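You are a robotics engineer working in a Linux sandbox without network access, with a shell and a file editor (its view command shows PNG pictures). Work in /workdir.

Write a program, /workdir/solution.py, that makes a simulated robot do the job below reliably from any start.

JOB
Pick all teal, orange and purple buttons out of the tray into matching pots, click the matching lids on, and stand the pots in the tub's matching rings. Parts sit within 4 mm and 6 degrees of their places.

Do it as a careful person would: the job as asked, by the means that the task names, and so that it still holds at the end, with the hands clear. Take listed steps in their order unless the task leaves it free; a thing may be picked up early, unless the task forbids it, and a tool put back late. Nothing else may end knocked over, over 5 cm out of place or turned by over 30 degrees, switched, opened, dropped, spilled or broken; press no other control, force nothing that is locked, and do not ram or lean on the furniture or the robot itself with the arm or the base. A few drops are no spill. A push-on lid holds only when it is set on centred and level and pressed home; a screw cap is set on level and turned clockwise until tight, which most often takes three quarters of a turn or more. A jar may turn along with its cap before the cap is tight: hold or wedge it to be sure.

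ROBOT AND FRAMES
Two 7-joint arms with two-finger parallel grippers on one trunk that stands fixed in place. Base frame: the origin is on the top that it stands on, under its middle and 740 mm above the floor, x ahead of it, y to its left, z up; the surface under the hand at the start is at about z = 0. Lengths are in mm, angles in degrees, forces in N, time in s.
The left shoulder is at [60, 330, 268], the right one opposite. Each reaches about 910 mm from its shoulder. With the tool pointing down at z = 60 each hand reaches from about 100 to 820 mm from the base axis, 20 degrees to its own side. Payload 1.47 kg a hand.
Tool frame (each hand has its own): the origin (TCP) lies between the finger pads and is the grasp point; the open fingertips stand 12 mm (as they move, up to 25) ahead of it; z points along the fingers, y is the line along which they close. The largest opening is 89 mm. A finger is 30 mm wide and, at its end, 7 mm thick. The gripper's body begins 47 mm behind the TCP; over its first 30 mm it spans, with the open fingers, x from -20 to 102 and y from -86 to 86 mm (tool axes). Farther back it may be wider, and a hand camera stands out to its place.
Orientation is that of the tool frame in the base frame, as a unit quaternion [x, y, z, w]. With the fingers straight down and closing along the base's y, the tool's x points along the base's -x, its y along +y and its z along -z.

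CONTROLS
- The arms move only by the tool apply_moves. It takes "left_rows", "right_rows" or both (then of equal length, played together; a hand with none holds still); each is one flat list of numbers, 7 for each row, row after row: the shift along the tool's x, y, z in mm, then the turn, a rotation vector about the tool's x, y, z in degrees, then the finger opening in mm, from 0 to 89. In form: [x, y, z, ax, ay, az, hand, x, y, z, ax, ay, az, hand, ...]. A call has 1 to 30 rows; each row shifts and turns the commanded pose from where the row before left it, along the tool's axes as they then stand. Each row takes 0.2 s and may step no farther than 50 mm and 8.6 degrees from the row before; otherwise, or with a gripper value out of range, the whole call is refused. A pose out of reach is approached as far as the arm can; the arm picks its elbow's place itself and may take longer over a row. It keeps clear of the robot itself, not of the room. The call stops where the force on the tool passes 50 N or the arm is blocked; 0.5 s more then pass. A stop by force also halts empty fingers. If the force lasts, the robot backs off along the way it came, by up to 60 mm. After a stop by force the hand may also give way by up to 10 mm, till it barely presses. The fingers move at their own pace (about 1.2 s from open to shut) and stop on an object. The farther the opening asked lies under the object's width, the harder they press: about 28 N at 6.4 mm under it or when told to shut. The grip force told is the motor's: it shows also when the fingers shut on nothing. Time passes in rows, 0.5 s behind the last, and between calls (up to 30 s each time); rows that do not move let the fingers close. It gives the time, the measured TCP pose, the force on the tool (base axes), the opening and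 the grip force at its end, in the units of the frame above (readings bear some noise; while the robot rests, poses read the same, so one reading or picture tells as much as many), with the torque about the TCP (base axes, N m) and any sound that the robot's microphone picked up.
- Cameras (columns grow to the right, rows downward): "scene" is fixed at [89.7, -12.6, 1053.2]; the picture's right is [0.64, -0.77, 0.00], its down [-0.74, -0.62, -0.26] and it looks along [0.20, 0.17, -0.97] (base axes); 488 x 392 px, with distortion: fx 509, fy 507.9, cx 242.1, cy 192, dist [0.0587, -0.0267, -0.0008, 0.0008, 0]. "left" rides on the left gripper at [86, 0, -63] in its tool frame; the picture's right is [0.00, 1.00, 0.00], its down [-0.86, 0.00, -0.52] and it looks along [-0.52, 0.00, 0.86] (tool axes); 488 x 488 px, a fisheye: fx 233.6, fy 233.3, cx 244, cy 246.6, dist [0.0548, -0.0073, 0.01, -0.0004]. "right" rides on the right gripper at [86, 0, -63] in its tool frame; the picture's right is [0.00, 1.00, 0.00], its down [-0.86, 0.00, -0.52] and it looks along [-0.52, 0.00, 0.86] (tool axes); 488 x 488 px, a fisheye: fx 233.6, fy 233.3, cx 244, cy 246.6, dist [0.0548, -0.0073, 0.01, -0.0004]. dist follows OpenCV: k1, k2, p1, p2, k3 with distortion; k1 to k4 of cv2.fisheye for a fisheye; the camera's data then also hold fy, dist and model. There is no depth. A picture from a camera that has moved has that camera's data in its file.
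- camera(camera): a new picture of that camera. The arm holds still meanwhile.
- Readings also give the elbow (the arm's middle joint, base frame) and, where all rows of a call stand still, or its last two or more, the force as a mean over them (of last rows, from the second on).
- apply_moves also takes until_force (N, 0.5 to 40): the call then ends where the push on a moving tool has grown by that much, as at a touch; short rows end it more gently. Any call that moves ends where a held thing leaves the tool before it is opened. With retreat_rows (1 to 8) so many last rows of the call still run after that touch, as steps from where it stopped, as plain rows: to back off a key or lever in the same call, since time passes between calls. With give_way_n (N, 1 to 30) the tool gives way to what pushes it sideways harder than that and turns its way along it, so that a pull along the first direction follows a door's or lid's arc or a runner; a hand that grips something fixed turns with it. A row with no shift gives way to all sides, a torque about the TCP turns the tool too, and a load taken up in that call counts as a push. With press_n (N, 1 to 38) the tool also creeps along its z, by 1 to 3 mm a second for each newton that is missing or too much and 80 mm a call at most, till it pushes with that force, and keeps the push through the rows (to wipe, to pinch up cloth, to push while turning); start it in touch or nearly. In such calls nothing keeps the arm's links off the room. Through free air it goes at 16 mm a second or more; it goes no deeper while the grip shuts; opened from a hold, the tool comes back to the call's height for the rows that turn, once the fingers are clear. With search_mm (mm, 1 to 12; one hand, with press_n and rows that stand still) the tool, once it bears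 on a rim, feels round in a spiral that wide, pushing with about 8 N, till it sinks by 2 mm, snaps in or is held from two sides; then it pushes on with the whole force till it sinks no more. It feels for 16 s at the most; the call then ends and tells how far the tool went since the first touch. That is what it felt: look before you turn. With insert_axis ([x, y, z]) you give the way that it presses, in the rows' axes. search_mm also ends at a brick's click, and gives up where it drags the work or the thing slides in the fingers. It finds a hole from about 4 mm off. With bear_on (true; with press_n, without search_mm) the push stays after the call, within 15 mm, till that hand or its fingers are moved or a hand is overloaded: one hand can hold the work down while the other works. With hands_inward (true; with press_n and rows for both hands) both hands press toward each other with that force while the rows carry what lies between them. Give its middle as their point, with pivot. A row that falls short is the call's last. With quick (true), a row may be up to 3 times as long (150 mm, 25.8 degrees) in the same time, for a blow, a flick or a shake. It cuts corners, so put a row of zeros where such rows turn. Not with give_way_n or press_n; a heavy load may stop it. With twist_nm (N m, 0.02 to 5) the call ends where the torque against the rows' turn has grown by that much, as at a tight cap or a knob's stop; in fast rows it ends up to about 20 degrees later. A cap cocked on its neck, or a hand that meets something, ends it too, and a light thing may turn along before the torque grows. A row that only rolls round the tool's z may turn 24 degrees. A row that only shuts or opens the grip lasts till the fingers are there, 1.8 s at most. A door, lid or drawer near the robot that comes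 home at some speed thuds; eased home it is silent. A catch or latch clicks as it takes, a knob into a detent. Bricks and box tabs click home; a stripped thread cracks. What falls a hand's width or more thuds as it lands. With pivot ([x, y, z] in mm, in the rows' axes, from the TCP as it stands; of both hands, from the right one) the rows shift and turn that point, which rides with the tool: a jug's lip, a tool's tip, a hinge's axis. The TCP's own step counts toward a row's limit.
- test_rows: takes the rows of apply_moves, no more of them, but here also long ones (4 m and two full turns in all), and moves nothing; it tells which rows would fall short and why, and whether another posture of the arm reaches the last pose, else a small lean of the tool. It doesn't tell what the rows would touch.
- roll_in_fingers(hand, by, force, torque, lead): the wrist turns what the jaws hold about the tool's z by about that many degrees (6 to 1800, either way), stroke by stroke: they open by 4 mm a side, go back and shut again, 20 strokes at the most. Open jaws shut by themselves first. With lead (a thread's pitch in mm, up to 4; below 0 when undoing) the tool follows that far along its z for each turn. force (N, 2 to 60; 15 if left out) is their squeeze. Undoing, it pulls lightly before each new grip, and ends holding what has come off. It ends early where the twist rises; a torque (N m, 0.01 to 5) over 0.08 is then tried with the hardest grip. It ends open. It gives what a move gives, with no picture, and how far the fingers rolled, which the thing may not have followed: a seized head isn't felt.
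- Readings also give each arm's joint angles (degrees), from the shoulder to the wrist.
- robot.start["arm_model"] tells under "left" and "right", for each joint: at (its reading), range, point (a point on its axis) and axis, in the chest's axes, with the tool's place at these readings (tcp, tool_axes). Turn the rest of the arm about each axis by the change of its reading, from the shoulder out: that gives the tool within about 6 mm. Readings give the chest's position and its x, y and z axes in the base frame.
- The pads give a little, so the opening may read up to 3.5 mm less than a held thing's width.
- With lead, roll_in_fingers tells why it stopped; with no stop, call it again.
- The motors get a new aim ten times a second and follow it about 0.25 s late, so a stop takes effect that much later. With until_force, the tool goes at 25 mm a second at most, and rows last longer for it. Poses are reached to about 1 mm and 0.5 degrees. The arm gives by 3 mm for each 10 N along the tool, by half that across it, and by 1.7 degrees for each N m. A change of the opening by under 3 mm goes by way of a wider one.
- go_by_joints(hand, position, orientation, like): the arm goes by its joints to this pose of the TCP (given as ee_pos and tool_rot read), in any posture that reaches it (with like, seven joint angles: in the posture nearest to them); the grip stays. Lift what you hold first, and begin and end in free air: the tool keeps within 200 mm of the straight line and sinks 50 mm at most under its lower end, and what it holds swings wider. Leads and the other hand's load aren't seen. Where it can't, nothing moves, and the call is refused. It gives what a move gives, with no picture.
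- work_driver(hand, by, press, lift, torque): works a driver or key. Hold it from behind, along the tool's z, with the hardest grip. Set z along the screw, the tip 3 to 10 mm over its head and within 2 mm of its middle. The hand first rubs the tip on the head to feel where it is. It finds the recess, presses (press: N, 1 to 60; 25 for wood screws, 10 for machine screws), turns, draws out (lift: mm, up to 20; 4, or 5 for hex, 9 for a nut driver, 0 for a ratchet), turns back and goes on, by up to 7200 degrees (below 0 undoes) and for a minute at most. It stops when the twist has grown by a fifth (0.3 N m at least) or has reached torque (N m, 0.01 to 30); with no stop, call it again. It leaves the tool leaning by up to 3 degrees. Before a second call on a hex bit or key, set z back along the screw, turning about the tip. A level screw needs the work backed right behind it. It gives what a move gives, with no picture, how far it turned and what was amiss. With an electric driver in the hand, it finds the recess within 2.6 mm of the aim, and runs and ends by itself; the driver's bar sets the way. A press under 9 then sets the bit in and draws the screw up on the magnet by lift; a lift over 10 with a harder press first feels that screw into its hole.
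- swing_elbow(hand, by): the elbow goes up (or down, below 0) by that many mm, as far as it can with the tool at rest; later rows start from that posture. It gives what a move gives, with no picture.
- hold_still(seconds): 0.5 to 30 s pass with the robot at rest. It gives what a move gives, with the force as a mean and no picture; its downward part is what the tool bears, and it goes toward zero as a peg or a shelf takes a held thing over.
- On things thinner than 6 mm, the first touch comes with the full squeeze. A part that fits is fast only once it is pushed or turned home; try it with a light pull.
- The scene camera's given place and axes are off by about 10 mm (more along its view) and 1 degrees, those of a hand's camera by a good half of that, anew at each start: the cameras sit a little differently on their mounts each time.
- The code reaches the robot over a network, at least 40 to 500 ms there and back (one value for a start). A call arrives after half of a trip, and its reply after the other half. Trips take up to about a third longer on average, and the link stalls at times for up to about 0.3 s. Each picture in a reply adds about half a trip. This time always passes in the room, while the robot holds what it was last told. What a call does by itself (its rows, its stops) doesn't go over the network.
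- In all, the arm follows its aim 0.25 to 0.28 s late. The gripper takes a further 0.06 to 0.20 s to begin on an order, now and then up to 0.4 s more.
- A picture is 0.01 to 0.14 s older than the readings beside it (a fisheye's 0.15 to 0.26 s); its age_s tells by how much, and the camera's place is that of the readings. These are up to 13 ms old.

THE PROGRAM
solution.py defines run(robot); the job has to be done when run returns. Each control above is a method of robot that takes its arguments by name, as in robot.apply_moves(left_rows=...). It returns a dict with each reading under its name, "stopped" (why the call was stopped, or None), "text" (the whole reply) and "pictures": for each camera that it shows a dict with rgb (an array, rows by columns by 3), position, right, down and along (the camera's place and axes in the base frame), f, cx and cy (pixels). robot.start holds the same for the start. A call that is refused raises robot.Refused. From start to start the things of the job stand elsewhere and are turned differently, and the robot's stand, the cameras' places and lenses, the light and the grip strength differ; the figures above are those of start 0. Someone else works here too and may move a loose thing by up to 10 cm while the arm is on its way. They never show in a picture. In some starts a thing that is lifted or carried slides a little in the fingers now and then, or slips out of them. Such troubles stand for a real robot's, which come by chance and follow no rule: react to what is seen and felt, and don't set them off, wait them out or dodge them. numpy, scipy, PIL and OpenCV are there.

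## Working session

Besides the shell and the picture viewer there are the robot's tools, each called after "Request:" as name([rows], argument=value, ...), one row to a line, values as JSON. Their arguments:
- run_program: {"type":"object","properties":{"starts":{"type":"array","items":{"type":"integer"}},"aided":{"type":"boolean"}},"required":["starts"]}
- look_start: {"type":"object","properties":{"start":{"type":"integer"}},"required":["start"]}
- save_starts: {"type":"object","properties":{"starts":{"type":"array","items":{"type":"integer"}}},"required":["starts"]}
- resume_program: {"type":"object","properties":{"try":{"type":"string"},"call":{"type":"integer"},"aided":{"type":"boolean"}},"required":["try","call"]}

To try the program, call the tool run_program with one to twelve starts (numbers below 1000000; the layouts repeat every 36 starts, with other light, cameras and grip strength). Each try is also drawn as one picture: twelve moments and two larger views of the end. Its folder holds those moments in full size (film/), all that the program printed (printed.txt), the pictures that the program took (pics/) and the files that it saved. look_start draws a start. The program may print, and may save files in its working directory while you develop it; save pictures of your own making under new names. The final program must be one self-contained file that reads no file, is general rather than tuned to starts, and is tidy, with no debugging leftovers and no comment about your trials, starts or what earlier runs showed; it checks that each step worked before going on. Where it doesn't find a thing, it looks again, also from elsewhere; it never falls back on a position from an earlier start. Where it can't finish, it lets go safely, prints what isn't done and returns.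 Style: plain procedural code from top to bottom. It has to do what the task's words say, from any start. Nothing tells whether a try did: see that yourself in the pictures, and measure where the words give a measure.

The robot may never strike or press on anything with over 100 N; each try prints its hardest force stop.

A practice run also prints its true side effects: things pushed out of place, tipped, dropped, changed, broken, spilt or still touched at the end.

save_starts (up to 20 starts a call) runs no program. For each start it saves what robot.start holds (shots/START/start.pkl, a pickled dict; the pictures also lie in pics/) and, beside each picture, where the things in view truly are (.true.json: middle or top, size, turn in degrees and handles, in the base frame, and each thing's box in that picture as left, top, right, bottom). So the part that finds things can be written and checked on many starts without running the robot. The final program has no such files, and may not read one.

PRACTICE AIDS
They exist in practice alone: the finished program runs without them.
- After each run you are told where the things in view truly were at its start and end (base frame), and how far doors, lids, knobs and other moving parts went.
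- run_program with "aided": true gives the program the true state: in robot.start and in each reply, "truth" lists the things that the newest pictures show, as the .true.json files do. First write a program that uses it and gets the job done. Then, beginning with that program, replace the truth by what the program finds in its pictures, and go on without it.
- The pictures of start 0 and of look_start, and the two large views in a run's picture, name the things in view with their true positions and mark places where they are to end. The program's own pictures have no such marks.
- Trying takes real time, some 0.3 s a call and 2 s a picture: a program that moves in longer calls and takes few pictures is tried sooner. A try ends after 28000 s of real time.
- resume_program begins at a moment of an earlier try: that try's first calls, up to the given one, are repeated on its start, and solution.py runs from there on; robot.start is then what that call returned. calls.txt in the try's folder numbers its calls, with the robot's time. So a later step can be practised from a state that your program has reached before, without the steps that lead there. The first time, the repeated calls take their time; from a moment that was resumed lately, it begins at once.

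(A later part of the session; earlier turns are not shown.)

Request:
run_program(starts=[508,509,510,511,512,513,514,516,518,519,521,522])

```text
start 508: the program ran to its end; ended at 598 s after 449 calls; force stops 0; side effects: none; picture: runs/041_start508/film.png
truly, at the start (base frame, mm): order tub middle [445.0, 139.0, 12.0], turned -93.0 degrees; teal button pot middle [366.0, 326.0, 21.0], turned -78.0 degrees; teal coat button middle [245.0, -156.0, 7.0], turned -122.0 degrees; teal coat button middle [155.0, 274.0, 7.0], turned -6.0 degrees; teal coat button middle [123.0, 137.0, 7.0], turned 170.0 degrees; teal coat button middle [343.0, 78.0, 11.0], turned 117.0 degrees; orange button pot middle [468.0, 329.0, 21.0], turned -94.0 degrees; orange coat button middle [131.0, 216.0, 7.0], turned 150.0 degrees; orange coat button middle [380.0, -54.0, 7.0], turned 32.0 degrees; orange coat button middle [371.0, -134.0, 7.0], turned 54.0 degrees; orange coat button middle [170.0, 344.0, 7.0], turned -64.0 degrees; purple button pot middle [273.0, 304.0, 21.0], turned -100.0 degrees; purple coat button middle [343.0, -71.0, 7.0], turned -2.0 degrees; purple coat button middle [160.0, 74.0, 7.0], turned -108.0 degrees; purple coat button middle [223.0, -86.0, 7.0], turned 79.0 degrees; teal snap lid middle [454.0, -60.0, 5.0], turned -33.0 degrees
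truly, at the end (base frame, mm): order tub middle [445.0, 139.0, 12.0], turned -93.0 degrees; teal button pot middle [449.0, 214.0, 24.0], turned -94.0 degrees; orange button pot middle [446.0, 139.0, 24.0], turned -90.0 degrees; purple button pot middle [442.0, 65.0, 24.0], turned -77.0 degrees; teal snap lid middle [449.0, 214.0, 43.0], turned 76.0 degrees; orange snap lid middle [446.0, 139.0, 43.0], turned -158.0 degrees; purple snap lid middle [442.0, 65.0, 43.0], turned 171.0 degrees; medium teal button middle [261.0, 474.0, 14.0], turned 90.0 degrees; small teal button middle [261.0, 416.0, 14.0], turned 90.0 degrees; large black button middle [317.0, 474.0, 14.0], turned 90.0 degrees; large orange button middle [317.0, 416.0, 14.0], turned 90.0 degrees; button block middle [345.0, 445.0, 6.0], turned -90.0 degrees; small black button middle [373.0, 474.0, 14.0], turned 90.0 degrees; small orange button middle [373.0, 416.0, 14.0], turned 90.0 degrees; small pink button middle [429.0, 474.0, 14.0], turned 90.0 degrees; empty shade card middle [335.0, 650.0, 7.0], turned -90.0 degrees
Done.

start 509: the program ran to its end; ended at 653 s after 501 calls; force stops 0; side effects: none; picture: runs/041_start509/film.png
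truly, at the start (base frame, mm): order tub middle [444.0, 122.0, 12.0], turned -91.0 degrees; teal button pot middle [368.0, 342.0, 21.0], turned -79.0 degrees; teal coat button middle [184.0, 1.0, 7.0], turned 30.0 degrees; teal coat button middle [293.0, 290.0, 7.0], turned 179.0 degrees; teal coat button middle [185.0, 327.0, 7.0], turned 32.0 degrees; teal coat button middle [357.0, 49.0, 11.0], turned -92.0 degrees; orange button pot middle [452.0, 319.0, 21.0], turned 15.0 degrees; orange coat button middle [173.0, -105.0, 7.0], turned -169.0 degrees; orange coat button middle [364.0, -115.0, 7.0], turned 171.0 degrees; orange coat button middle [462.0, -59.0, 7.0], turned -51.0 degrees; orange coat button middle [295.0, 365.0, 7.0], turned 59.0 degrees; purple button pot middle [132.0, 122.0, 21.0], turned -112.0 degrees; purple coat button middle [250.0, 31.0, 11.0], turned -154.0 degrees; purple coat button middle [230.0, 319.0, 7.0], turned 12.0 degrees; purple coat button middle [305.0, -191.0, 7.0], turned 145.0 degrees; teal snap lid middle [284.0, -60.0, 5.0], turned -10.0 degrees
truly, at the end (base frame, mm): order tub middle [443.0, 122.0, 12.0], turned -91.0 degrees; teal button pot middle [444.0, 196.0, 24.0], turned -101.0 degrees; orange button pot middle [442.0, 123.0, 24.0], turned -12.0 degrees; purple button pot middle [441.0, 48.0, 24.0], turned -68.0 degrees; teal snap lid middle [444.0, 196.0, 43.0], turned 11.0 degrees; orange snap lid middle [442.0, 123.0, 43.0], turned -121.0 degrees; purple snap lid middle [441.0, 48.0, 43.0], turned 137.0 degrees; medium teal button middle [261.0, 474.0, 14.0], turned 90.0 degrees; small teal button middle [261.0, 416.0, 14.0], turned 90.0 degrees; large black button middle [317.0, 474.0, 14.0],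 turned 90.0 degrees; large orange button middle [317.0, 416.0, 14.0], turned 90.0 degrees; button block middle [345.0, 445.0, 6.0], turned -90.0 degrees; small black button middle [373.0, 474.0, 14.0], turned 90.0 degrees; small orange button middle [373.0, 416.0, 14.0], turned 90.0 degrees; small pink button middle [429.0, 474.0, 14.0], turned 90.0 degrees; empty shade card middle [335.0, 650.0, 7.0], turned -90.0 degrees
Looking again: the fingers missed the teal button
Done.

start 510: the program ran to its end; ended at 567 s after 446 calls; force stops 0; side effects: none; picture: runs/041_start510/film.png
truly, at the start (base frame, mm): order tub middle [445.0, 120.0, 12.0], turned -90.0 degrees; teal button pot middle [361.0, 326.0, 21.0], turned -100.0 degrees; teal coat button middle [291.0, 167.0, 11.0], turned 136.0 degrees; teal coat button middle [179.0, 159.0, 7.0], turned -8.0 degrees; teal coat button middle [154.0, 275.0, 7.0], turned 124.0 degrees; teal coat button middle [439.0, -133.0, 7.0], turned 85.0 degrees; orange button pot middle [450.0, 341.0, 21.0], turned 167.0 degrees; orange coat button middle [305.0, 367.0, 7.0], turned 91.0 degrees; orange coat button middle [362.0, -67.0, 7.0], turned 97.0 degrees; orange coat button middle [214.0, 276.0, 7.0], turned 5.0 degrees; orange coat button middle [235.0, 38.0, 11.0], turned -96.0 degrees; purple button pot middle [93.0, 115.0, 21.0], turned 92.0 degrees; purple coat button middle [170.0, 201.0, 7.0], turned 48.0 degrees; purple coat button middle [344.0, 18.0, 11.0], turned -53.0 degrees; purple coat button middle [342.0, -170.0, 7.0], turned -174.0 degrees; teal snap lid middle [289.0, -60.0, 5.0], turned 76.0 degrees
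truly, at the end (base frame, mm): order tub middle [446.0, 119.0, 12.0], turned -90.0 degrees; teal button pot middle [445.0, 192.0, 24.0], turned -118.0 degrees; orange button pot middle [445.0, 118.0, 24.0], turned 146.0 degrees; purple button pot middle [446.0, 45.0, 24.0], turned 135.0 degrees; teal snap lid middle [445.0, 192.0, 43.0], turned 126.0 degrees; orange snap lid middle [445.0, 118.0, 43.0], turned 154.0 degrees; purple snap lid middle [446.0, 45.0, 43.0], turned 107.0 degrees; medium teal button middle [261.0, 474.0, 14.0], turned 90.0 degrees; large black button middle [317.0, 474.0, 14.0], turned 90.0 degrees; small teal button middle [261.0, 416.0, 14.0], turned 90.0 degrees; large orange button middle [317.0, 416.0, 14.0], turned 90.0 degrees; button block middle [345.0, 445.0, 6.0], turned -90.0 degrees; small black button middle [373.0, 474.0, 14.0], turned 90.0 degrees; small orange button middle [373.0, 416.0, 14.0], turned 90.0 degrees; small pink button middle [429.0, 474.0, 14.0], turned 90.0 degrees; empty shade card middle [335.0, 650.0, 7.0], turned -90.0 degrees
Done.

start 511: the program ran to its end; ended at 574 s after 440 calls; force stops 0; side effects: none; picture: runs/041_start511/film.png
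truly, at the start (base frame, mm): order tub middle [457.0, 36.0, 12.0], turned -91.0 degrees; teal button pot middle [370.0, 210.0, 21.0], turned -90.0 degrees; teal coat button middle [273.0, 213.0, 7.0], turned 120.0 degrees; teal coat button middle [136.0, 197.0, 7.0], turned 136.0 degrees; teal coat button middle [167.0, -85.0, 7.0], turned 112.0 degrees; teal coat button middle [345.0, 123.0, 11.0], turned 12.0 degrees; orange button pot middle [461.0, 211.0, 21.0], turned -93.0 degrees; orange coat button middle [249.0, 253.0, 7.0], turned 105.0 degrees; orange coat button middle [347.0, -5.0, 11.0], turned -178.0 degrees; orange coat button middle [172.0, 18.0, 7.0], turned -4.0 degrees; orange coat button middle [487.0, 303.0, 7.0], turned -23.0 degrees; purple button pot middle [555.0, 313.0, 21.0], turned 86.0 degrees; purple coat button middle [119.0, -51.0, 7.0], turned -145.0 degrees; purple coat button middle [302.0, 166.0, 7.0], turned 46.0 degrees; purple coat button middle [187.0, 195.0, 7.0], turned -120.0 degrees; teal snap lid middle [225.0, -176.0, 5.0], turned 100.0 degrees
truly, at the end (base frame, mm): order tub middle [463.0, 35.0, 12.0], turned -94.0 degrees; teal button pot middle [467.0, 109.0, 24.0], turned -100.0 degrees; orange button pot middle [462.0, 34.0, 24.0], turned -115.0 degrees; purple button pot middle [458.0, -40.0, 24.0], turned 46.0 degrees; teal snap lid middle [467.0, 109.0, 43.0], turned 131.0 degrees; orange snap lid middle [462.0, 34.0, 43.0], turned 132.0 degrees; purple snap lid middle [458.0, -40.0, 43.0], turned -147.0 degrees; medium teal button middle [261.0, 374.0, 14.0], turned 90.0 degrees; empty shade card middle [335.0, 550.0, 7.0], turned -90.0 degrees; large black button middle [317.0, 374.0, 14.0],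 turned 90.0 degrees; small teal button middle [261.0, 316.0, 14.0], turned 90.0 degrees; small black button middle [373.0, 374.0, 14.0], turned 90.0 degrees; button block middle [345.0, 345.0, 6.0], turned -90.0 degrees; large orange button middle [317.0, 316.0, 14.0], turned 90.0 degrees; small orange button middle [373.0, 316.0, 14.0], turned 90.0 degrees; small pink button middle [429.0, 374.0, 14.0], turned 90.0 degrees
Done.

start 512: the program ran to its end; ended at 659 s after 500 calls; force stops 0; side effects: none; picture: runs/041_start512/film.png
truly, at the start (base frame, mm): order tub middle [439.0, 132.0, 12.0], turned -91.0 degrees; teal button pot middle [379.0, 304.0, 21.0], turned -89.0 degrees; teal coat button middle [154.0, 254.0, 7.0], turned 163.0 degrees; teal coat button middle [179.0, 145.0, 7.0], turned -76.0 degrees; teal coat button middle [320.0, 277.0, 7.0], turned -170.0 degrees; teal coat button middle [324.0, 124.0, 11.0], turned 176.0 degrees; orange button pot middle [462.0, 328.0, 21.0], turned -83.0 degrees; orange coat button middle [446.0, -87.0, 7.0], turned -126.0 degrees; orange coat button middle [488.0, 390.0, 7.0], turned 158.0 degrees; orange coat button middle [124.0, 173.0, 7.0], turned -52.0 degrees; orange coat button middle [128.0, 92.0, 7.0], turned 124.0 degrees; purple button pot middle [305.0, 336.0, 21.0], turned -94.0 degrees; purple coat button middle [406.0, -84.0, 7.0], turned -17.0 degrees; purple coat button middle [225.0, 349.0, 7.0], turned 93.0 degrees; purple coat button middle [168.0, 313.0, 7.0], turned -133.0 degrees; teal snap lid middle [260.0, -69.0, 5.0], turned 161.0 degrees
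truly, at the end (base frame, mm): order tub middle [439.0, 131.0, 12.0], turned -91.0 degrees; teal button pot middle [440.0, 206.0, 24.0], turned -102.0 degrees; orange button pot middle [440.0, 132.0, 24.0], turned -110.0 degrees; purple button pot middle [439.0, 57.0, 24.0], turned -131.0 degrees; teal snap lid middle [440.0, 206.0, 43.0], turned -103.0 degrees; orange snap lid middle [440.0, 132.0, 43.0], turned 157.0 degrees; purple snap lid middle [439.0, 57.0, 43.0], turned -107.0 degrees; medium teal button middle [261.0, 474.0, 14.0], turned 90.0 degrees; small teal button middle [261.0, 416.0, 14.0], turned 90.0 degrees; large black button middle [317.0, 474.0, 14.0], turned 90.0 degrees; large orange button middle [317.0, 416.0, 14.0], turned 90.0 degrees; button block middle [345.0, 445.0, 6.0], turned -90.0 degrees; small black button middle [373.0, 474.0, 14.0], turned 90.0 degrees; small orange button middle [373.0, 416.0, 14.0], turned 90.0 degrees; small pink button middle [429.0, 474.0, 14.0], turned 90.0 degrees; empty shade card middle [335.0, 650.0, 7.0], turned -90.0 degrees
Looking again: the load slipped from the fingers
Done.

start 513: the program ran to its end; ended at 683 s after 457 calls; force stops 0; side effects: none; picture: runs/041_start513/film.png
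truly, at the start (base frame, mm): order tub middle [447.0, 120.0, 12.0], turned -90.0 degrees; teal button pot middle [366.0, 322.0, 21.0], turned 104.0 degrees; teal coat button middle [242.0, 272.0, 7.0], turned -102.0 degrees; teal coat button middle [126.0, 0.0, 7.0], turned -9.0 degrees; teal coat button middle [238.0, -38.0, 7.0], turned 151.0 degrees; teal coat button middle [321.0, 209.0, 11.0], turned 174.0 degrees; orange button pot middle [491.0, 304.0, 21.0], turned -104.0 degrees; orange coat button middle [165.0, -57.0, 7.0], turned 97.0 degrees; orange coat button middle [597.0, 369.0, 7.0], turned -18.0 degrees; orange coat button middle [139.0, 214.0, 7.0], turned 67.0 degrees; orange coat button middle [231.0, 22.0, 11.0], turned -28.0 degrees; purple button pot middle [277.0, 333.0, 21.0], turned -93.0 degrees; purple coat button middle [272.0, -138.0, 7.0], turned 15.0 degrees; purple coat button middle [130.0, 52.0, 7.0], turned -141.0 degrees; purple coat button middle [198.0, 296.0, 7.0], turned -54.0 degrees; teal snap lid middle [312.0, -59.0, 5.0], turned 71.0 degrees
truly, at the end (base frame, mm): order tub middle [444.0, 120.0, 12.0], turned -93.0 degrees; teal button pot middle [449.0, 195.0, 24.0], turned 86.0 degrees; orange button pot middle [444.0, 120.0, 24.0], turned -128.0 degrees; purple button pot middle [439.0, 46.0, 24.0], turned -120.0 degrees; teal snap lid middle [449.0, 195.0, 43.0], turned 118.0 degrees; orange snap lid middle [444.0, 120.0, 43.0], turned 111.0 degrees; purple snap lid middle [439.0, 46.0, 43.0], turned -57.0 degrees; medium teal button middle [261.0, 474.0, 14.0], turned 90.0 degrees; small teal button middle [261.0, 416.0, 14.0], turned 90.0 degrees; large black button middle [317.0, 474.0, 14.0], turned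 90.0 degrees; large orange button middle [317.0, 416.0, 14.0], turned 90.0 degrees; button block middle [345.0, 445.0, 6.0], turned -90.0 degrees; small black button middle [373.0, 474.0, 14.0], turned 90.0 degrees; small orange button middle [373.0, 416.0, 14.0], turned 90.0 degrees; small pink button middle [429.0, 474.0, 14.0], turned 90.0 degrees; empty shade card middle [335.0, 650.0, 7.0], turned -90.0 degrees
Done.

start 514: the program ran to its end; ended at 680 s after 446 calls; force stops 0; side effects: none; picture: runs/041_start514/film.png
truly, at the start (base frame, mm): order tub middle [450.0, 138.0, 12.0], turned -84.0 degrees; teal button pot middle [370.0, 314.0, 21.0], turned -103.0 degrees; teal coat button middle [185.0, 346.0, 7.0], turned 82.0 degrees; teal coat button middle [155.0, 267.0, 7.0], turned -103.0 degrees; teal coat button middle [260.0, -84.0, 7.0], turned 4.0 degrees; teal coat button middle [159.0, -21.0, 7.0], turned 159.0 degrees; orange button pot middle [456.0, 343.0, 21.0], turned -58.0 degrees; orange coat button middle [112.0, 170.0, 7.0], turned -19.0 degrees; orange coat button middle [268.0, -121.0, 7.0], turned 3.0 degrees; orange coat button middle [209.0, 271.0, 7.0], turned 138.0 degrees; orange coat button middle [164.0, 155.0, 7.0], turned -162.0 degrees; purple button pot middle [274.0, 292.0, 21.0], turned -101.0 degrees; purple coat button middle [475.0, -152.0, 7.0], turned 3.0 degrees; purple coat button middle [224.0, 164.0, 11.0], turned -152.0 degrees; purple coat button middle [347.0, 205.0, 11.0], turned -80.0 degrees; teal snap lid middle [348.0, -201.0, 5.0], turned 169.0 degrees
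truly, at the end (base frame, mm): order tub middle [450.0, 138.0, 12.0], turned -84.0 degrees; teal button pot middle [442.0, 213.0, 24.0], turned -118.0 degrees; orange button pot middle [450.0, 138.0, 24.0], turned -87.0 degrees; purple button pot middle [458.0, 64.0, 24.0], turned -145.0 degrees; teal snap lid middle [442.0, 213.0, 43.0], turned -68.0 degrees; orange snap lid middle [450.0, 138.0, 43.0], turned 87.0 degrees; purple snap lid middle [458.0, 64.0, 43.0], turned 93.0 degrees; medium teal button middle [261.0, 474.0, 14.0], turned 90.0 degrees; small teal button middle [261.0, 416.0, 14.0], turned 90.0 degrees; large black button middle [317.0, 474.0, 14.0], turned 90.0 degrees; large orange button middle [317.0, 416.0, 14.0], turned 90.0 degrees; button block middle [345.0, 445.0, 6.0], turned -90.0 degrees; small black button middle [373.0, 474.0, 14.0], turned 90.0 degrees; small orange button middle [373.0, 416.0, 14.0], turned 90.0 degrees; small pink button middle [429.0, 474.0, 14.0], turned 90.0 degrees; empty shade card middle [335.0, 650.0, 7.0], turned -90.0 degrees
Done.

start 516: the program ran to its end; ended at 668 s after 499 calls; force stops 0; side effects: none; picture: runs/041_start516/film.png
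truly, at the start (base frame, mm): order tub middle [449.0, 207.0, 12.0], turned -95.0 degrees; teal button pot middle [376.0, 444.0, 21.0], turned -119.0 degrees; teal coat button middle [339.0, -27.0, 7.0], turned -112.0 degrees; teal coat button middle [279.0, 137.0, 11.0], turned -97.0 degrees; teal coat button middle [344.0, 184.0, 11.0], turned 44.0 degrees; teal coat button middle [233.0, 269.0, 11.0], turned 7.0 degrees; orange button pot middle [459.0, 414.0, 21.0], turned -86.0 degrees; orange coat button middle [341.0, 362.0, 7.0], turned 162.0 degrees; orange coat button middle [284.0, 384.0, 7.0], turned 113.0 degrees; orange coat button middle [173.0, 163.0, 7.0], turned -11.0 degrees; orange coat button middle [534.0, 492.0, 7.0], turned 1.0 degrees; purple button pot middle [240.0, 446.0, 21.0], turned 102.0 degrees; purple coat button middle [499.0, 30.0, 7.0], turned 163.0 degrees; purple coat button middle [187.0, 374.0, 7.0], turned -10.0 degrees; purple coat button middle [269.0, 34.0, 7.0], turned -150.0 degrees; teal snap lid middle [590.0, -79.0, 5.0], turned 73.0 degrees
truly, at the end (base frame, mm): order tub middle [449.0, 207.0, 12.0], turned -95.0 degrees; teal button pot middle [455.0, 282.0, 24.0], turned -146.0 degrees; orange button pot middle [448.0, 208.0, 24.0], turned -116.0 degrees; purple button pot middle [442.0, 134.0, 24.0], turned 63.0 degrees; teal snap lid middle [455.0, 282.0, 43.0], turned 90.0 degrees; orange snap lid middle [448.0, 208.0, 43.0], turned -169.0 degrees; purple snap lid middle [442.0, 134.0, 43.0], turned -8.0 degrees; small teal button middle [261.0, 516.0, 14.0], turned 90.0 degrees; large orange button middle [317.0, 516.0, 14.0], turned 90.0 degrees; medium teal button middle [261.0, 574.0, 14.0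], turned 90.0 degrees; large black button middle [317.0, 574.0, 14.0], turned 90.0 degrees; small orange button middle [373.0, 516.0, 14.0], turned 90.0 degrees; button block middle [345.0, 545.0, 6.0], turned -90.0 degrees; small black button middle [373.0, 574.0, 14.0], turned 90.0 degrees; pink coat button middle [247.0, 307.0, 11.0], turned 90.0 degrees; small pink button middle [429.0, 574.0, 14.0], turned 90.0 degrees
Looking again: the orange lid sits askew in the fingers
Done.

start 518: the program ran to its end; ended at 667 s after 456 calls; force stops 0; side effects: none; picture: runs/041_start518/film.png
truly, at the start (base frame, mm): order tub middle [460.0, 131.0, 12.0], turned -91.0 degrees; teal button pot middle [366.0, 326.0, 21.0], turned -89.0 degrees; teal coat button middle [308.0, 339.0, 7.0], turned -33.0 degrees; teal coat button middle [409.0, -171.0, 7.0], turned -47.0 degrees; teal coat button middle [331.0, 210.0, 11.0], turned 90.0 degrees; teal coat button middle [174.0, 334.0, 7.0], turned -67.0 degrees; orange button pot middle [447.0, 328.0, 21.0], turned -20.0 degrees; orange coat button middle [442.0, -24.0, 7.0], turned -57.0 degrees; orange coat button middle [169.0, -70.0, 7.0], turned 156.0 degrees; orange coat button middle [242.0, 110.0, 11.0], turned 140.0 degrees; orange coat button middle [147.0, 180.0, 7.0], turned 157.0 degrees; purple button pot middle [246.0, 315.0, 21.0], turned -101.0 degrees; purple coat button middle [309.0, -42.0, 7.0], turned -58.0 degrees; purple coat button middle [336.0, 8.0, 11.0], turned 84.0 degrees; purple coat button middle [240.0, -60.0, 7.0], turned 119.0 degrees; teal snap lid middle [319.0, -211.0, 5.0], turned -106.0 degrees
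truly, at the end (base frame, mm): order tub middle [461.0, 131.0, 12.0], turned -91.0 degrees; teal button pot middle [464.0, 205.0, 24.0], turned -105.0 degrees; orange button pot middle [462.0, 131.0, 24.0], turned -45.0 degrees; purple button pot middle [460.0, 56.0, 24.0], turned -130.0 degrees; teal snap lid middle [464.0, 205.0, 43.0], turned 12.0 degrees; orange snap lid middle [462.0, 131.0, 43.0], turned 116.0 degrees; purple snap lid middle [460.0, 56.0, 43.0], turned -78.0 degrees; medium teal button middle [261.0, 474.0, 14.0], turned 90.0 degrees; small teal button middle [261.0, 416.0, 14.0], turned 90.0 degrees; large black button middle [317.0, 474.0, 14.0], turned 90.0 degrees; large orange button middle [317.0, 416.0, 14.0], turned 90.0 degrees; button block middle [345.0, 445.0, 6.0], turned -90.0 degrees; small black button middle [373.0, 474.0, 14.0], turned 90.0 degrees; small orange button middle [373.0, 416.0, 14.0], turned 90.0 degrees; small pink button middle [429.0, 474.0, 14.0], turned 90.0 degrees; empty shade card middle [335.0, 650.0, 7.0], turned -90.0 degrees
Done.

start 519: the program ran to its end; ended at 627 s after 457 calls; force stops 0; side effects: none; picture: runs/041_start519/film.png
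truly, at the start (base frame, mm): order tub middle [450.0, 109.0, 12.0], turned -90.0 degrees; teal button pot middle [127.0, 221.0, 21.0], turned 87.0 degrees; teal coat button middle [315.0, 27.0, 11.0], turned 56.0 degrees; teal coat button middle [465.0, -61.0, 7.0], turned 5.0 degrees; teal coat button middle [199.0, 48.0, 7.0], turned 105.0 degrees; teal coat button middle [347.0, -172.0, 7.0], turned 6.0 degrees; orange button pot middle [420.0, 277.0, 21.0], turned 1.0 degrees; orange coat button middle [137.0, 12.0, 7.0], turned -45.0 degrees; orange coat button middle [251.0, 77.0, 11.0], turned 26.0 degrees; orange coat button middle [325.0, 294.0, 7.0], turned 128.0 degrees; orange coat button middle [486.0, -133.0, 7.0], turned 163.0 degrees; purple button pot middle [253.0, 330.0, 21.0], turned -86.0 degrees; purple coat button middle [310.0, -43.0, 7.0], turned 70.0 degrees; purple coat button middle [162.0, 151.0, 7.0], turned -103.0 degrees; purple coat button middle [106.0, 85.0, 7.0], turned 62.0 degrees; teal snap lid middle [120.0, -63.0, 5.0], turned 86.0 degrees
truly, at the end (base frame, mm): order tub middle [450.0, 109.0, 12.0], turned -90.0 degrees; teal button pot middle [450.0, 182.0, 24.0], turned 173.0 degrees; orange button pot middle [451.0, 109.0, 24.0], turned -19.0 degrees; purple button pot middle [449.0, 35.0, 24.0], turned -143.0 degrees; teal snap lid middle [450.0, 182.0, 43.0], turned 146.0 degrees; orange snap lid middle [451.0, 109.0, 43.0], turned 115.0 degrees; purple snap lid middle [449.0, 35.0, 43.0], turned 107.0 degrees; medium teal button middle [261.0, 474.0, 14.0], turned 90.0 degrees; large black button middle [317.0, 474.0, 14.0], turned 90.0 degrees; small teal button middle [261.0, 416.0, 14.0], turned 90.0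 degrees; large orange button middle [317.0, 416.0, 14.0], turned 90.0 degrees; button block middle [345.0, 445.0, 6.0], turned -90.0 degrees; small black button middle [373.0, 474.0, 14.0], turned 90.0 degrees; small orange button middle [373.0, 416.0, 14.0], turned 90.0 degrees; small pink button middle [429.0, 474.0, 14.0], turned 90.0 degrees; empty shade card middle [335.0, 650.0, 7.0], turned -90.0 degrees
Done.

start 521: the program ran to its end; ended at 633 s after 448 calls; force stops 0; side effects: none; picture: runs/041_start521/film.png
truly, at the start (base frame, mm): order tub middle [451.0, 94.0, 12.0], turned -86.0 degrees; teal button pot middle [513.0, 425.0, 21.0], turned -105.0 degrees; teal coat button middle [240.0, 307.0, 7.0], turned -83.0 degrees; teal coat button middle [127.0, 80.0, 7.0], turned 5.0 degrees; teal coat button middle [451.0, -61.0, 7.0], turned 111.0 degrees; teal coat button middle [229.0, -37.0, 7.0], turned 128.0 degrees; orange button pot middle [489.0, 302.0, 21.0], turned -9.0 degrees; orange coat button middle [218.0, 367.0, 7.0], turned -46.0 degrees; orange coat button middle [164.0, -57.0, 7.0], turned 3.0 degrees; orange coat button middle [163.0, 155.0, 7.0], turned 130.0 degrees; orange coat button middle [377.0, 301.0, 7.0], turned -34.0 degrees; purple button pot middle [319.0, 298.0, 21.0], turned -4.0 degrees; purple coat button middle [176.0, 95.0, 7.0], turned -18.0 degrees; purple coat button middle [412.0, 247.0, 7.0], turned 79.0 degrees; purple coat button middle [257.0, 26.0, 11.0], turned -45.0 degrees; teal snap lid middle [301.0, -55.0, 5.0], turned 95.0 degrees
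truly, at the end (base frame, mm): order tub middle [451.0, 97.0, 12.0], turned -90.0 degrees; teal button pot middle [452.0, 172.0, 24.0], turned -142.0 degrees; orange button pot middle [452.0, 96.0, 24.0], turned -5.0 degrees; purple button pot middle [450.0, 23.0, 24.0], turned -24.0 degrees; teal snap lid middle [452.0, 172.0, 43.0], turned 148.0 degrees; orange snap lid middle [452.0, 96.0, 43.0], turned -135.0 degrees; purple snap lid middle [450.0, 23.0, 43.0], turned 1.0 degrees; medium teal button middle [261.0, 474.0, 14.0], turned 90.0 degrees; small teal button middle [261.0, 416.0, 14.0], turned 90.0 degrees; large black button middle [317.0, 474.0, 14.0], turned 90.0 degrees; large orange button middle [317.0, 416.0, 14.0], turned 90.0 degrees; button block middle [345.0, 445.0, 6.0], turned -90.0 degrees; small black button middle [373.0, 474.0, 14.0], turned 90.0 degrees; small orange button middle [373.0, 416.0, 14.0], turned 90.0 degrees; small pink button middle [429.0, 474.0, 14.0], turned 90.0 degrees; empty shade card middle [335.0, 650.0, 7.0], turned -90.0 degrees
Done.

start 522: the program ran to its end; ended at 766 s after 550 calls; force stops 0; side effects: none; picture: runs/041_start522/film.png
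truly, at the start (base frame, mm): order tub middle [445.0, 220.0, 12.0], turned -90.0 degrees; teal button pot middle [568.0, 514.0, 21.0], turned -120.0 degrees; teal coat button middle [318.0, 23.0, 7.0], turned 177.0 degrees; teal coat button middle [429.0, -102.0, 7.0], turned 150.0 degrees; teal coat button middle [289.0, 438.0, 7.0], turned -157.0 degrees; teal coat button middle [250.0, 175.0, 11.0], turned 105.0 degrees; orange button pot middle [425.0, 405.0, 21.0], turned 84.0 degrees; orange coat button middle [376.0, 17.0, 7.0], turned -153.0 degrees; orange coat button middle [355.0, 402.0, 7.0], turned 40.0 degrees; orange coat button middle [193.0, 232.0, 7.0], turned -17.0 degrees; orange coat button middle [534.0, -50.0, 7.0], turned 87.0 degrees; purple button pot middle [110.0, 157.0, 21.0], turned -101.0 degrees; purple coat button middle [300.0, 378.0, 7.0], turned -37.0 degrees; purple coat button middle [350.0, 151.0, 11.0], turned -100.0 degrees; purple coat button middle [353.0, 215.0, 11.0], turned -77.0 degrees; teal snap lid middle [144.0, 56.0, 5.0], turned -93.0 degrees
truly, at the end (base frame, mm): order tub middle [445.0, 220.0, 12.0], turned -90.0 degrees; teal button pot middle [446.0, 294.0, 24.0], turned -146.0 degrees; teal coat button middle [430.0, 294.0, 13.0], turned -105.0 degrees; orange button pot middle [446.0, 220.0, 24.0], turned 57.0 degrees; orange coat button middle [440.0, 234.0, 13.0], turned -60.0 degrees; purple button pot middle [445.0, 146.0, 24.0], turned -53.0 degrees; teal snap lid middle [446.0, 294.0, 43.0], turned -154.0 degrees; orange snap lid middle [446.0, 220.0, 43.0], turned -91.0 degrees; purple snap lid middle [445.0, 146.0, 43.0], turned -71.0 degrees; small teal button middle [261.0, 516.0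, 14.0], turned 90.0 degrees; large orange button middle [317.0, 516.0, 14.0], turned 90.0 degrees; medium teal button middle [261.0, 574.0, 14.0], turned 90.0 degrees; large black button middle [317.0, 574.0, 14.0], turned 90.0 degrees; button block middle [345.0, 545.0, 6.0], turned -90.0 degrees; small orange button middle [373.0, 516.0, 14.0], turned 90.0 degrees; small black button middle [373.0, 574.0, 14.0], turned 90.0 degrees
Looking again: the fingers missed the teal button
Looking again: the teal lid sits askew in the fingers
Done.
```

```bash
cd /workdir && cmp solution.py runs/041_start522/solution.py && echo same && ls runs | tail -3 && ls runs/041_start512 && cat runs/041_start512/printed.txt && ls runs/041_start512/pics | wc -l && ls runs/041_start512/pics | tail -6 && tail -5 runs/041_start512/calls.txt | cut -c1-200; cat crop.py
```

```text
same
041_start519
041_start521
041_start522
calls.txt
film
film.png
pics
printed.txt
solution.py
Looking again: the load slipped from the fingers
Done.
230
540_left.json
540_left.png
543_left.json
543_left.png
547_left.json
547_left.png
496 655.9 s camera
497 657.2 s swing_elbow
498 657.5 s test_rows
499 659.1 s apply_moves
500 659.3 s camera
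import sys,glob,cv2,numpy as np
# crop.py run half cx cy cols idx...
F=sorted(glob.glob(f'/workdir/runs/{sys.argv[1]}/pics/*_left.png'),key=lambda f:int(f.split('/')[-1].split('_')[0])); h,cx,cy,cols=map(int,sys.argv[2:6]); ims=[]
for i in sys.argv[6:]:
    im=cv2.resize(cv2.imread(F[int(i)])[cy-h:cy+h,cx-h:cx+h],(400,400),interpolation=cv2.INTER_CUBIC); cv2.putText(im,i,(3,15),0,0.5,(0,0,255),1); ims.append(im)
while len(ims)%cols: ims.append(ims[0]*0)
cv2.imwrite('/workdir/tmp/m2.png',np.vstack([np.hstack(ims[i:i+cols]) for i in range(0,len(ims),cols)]))
```

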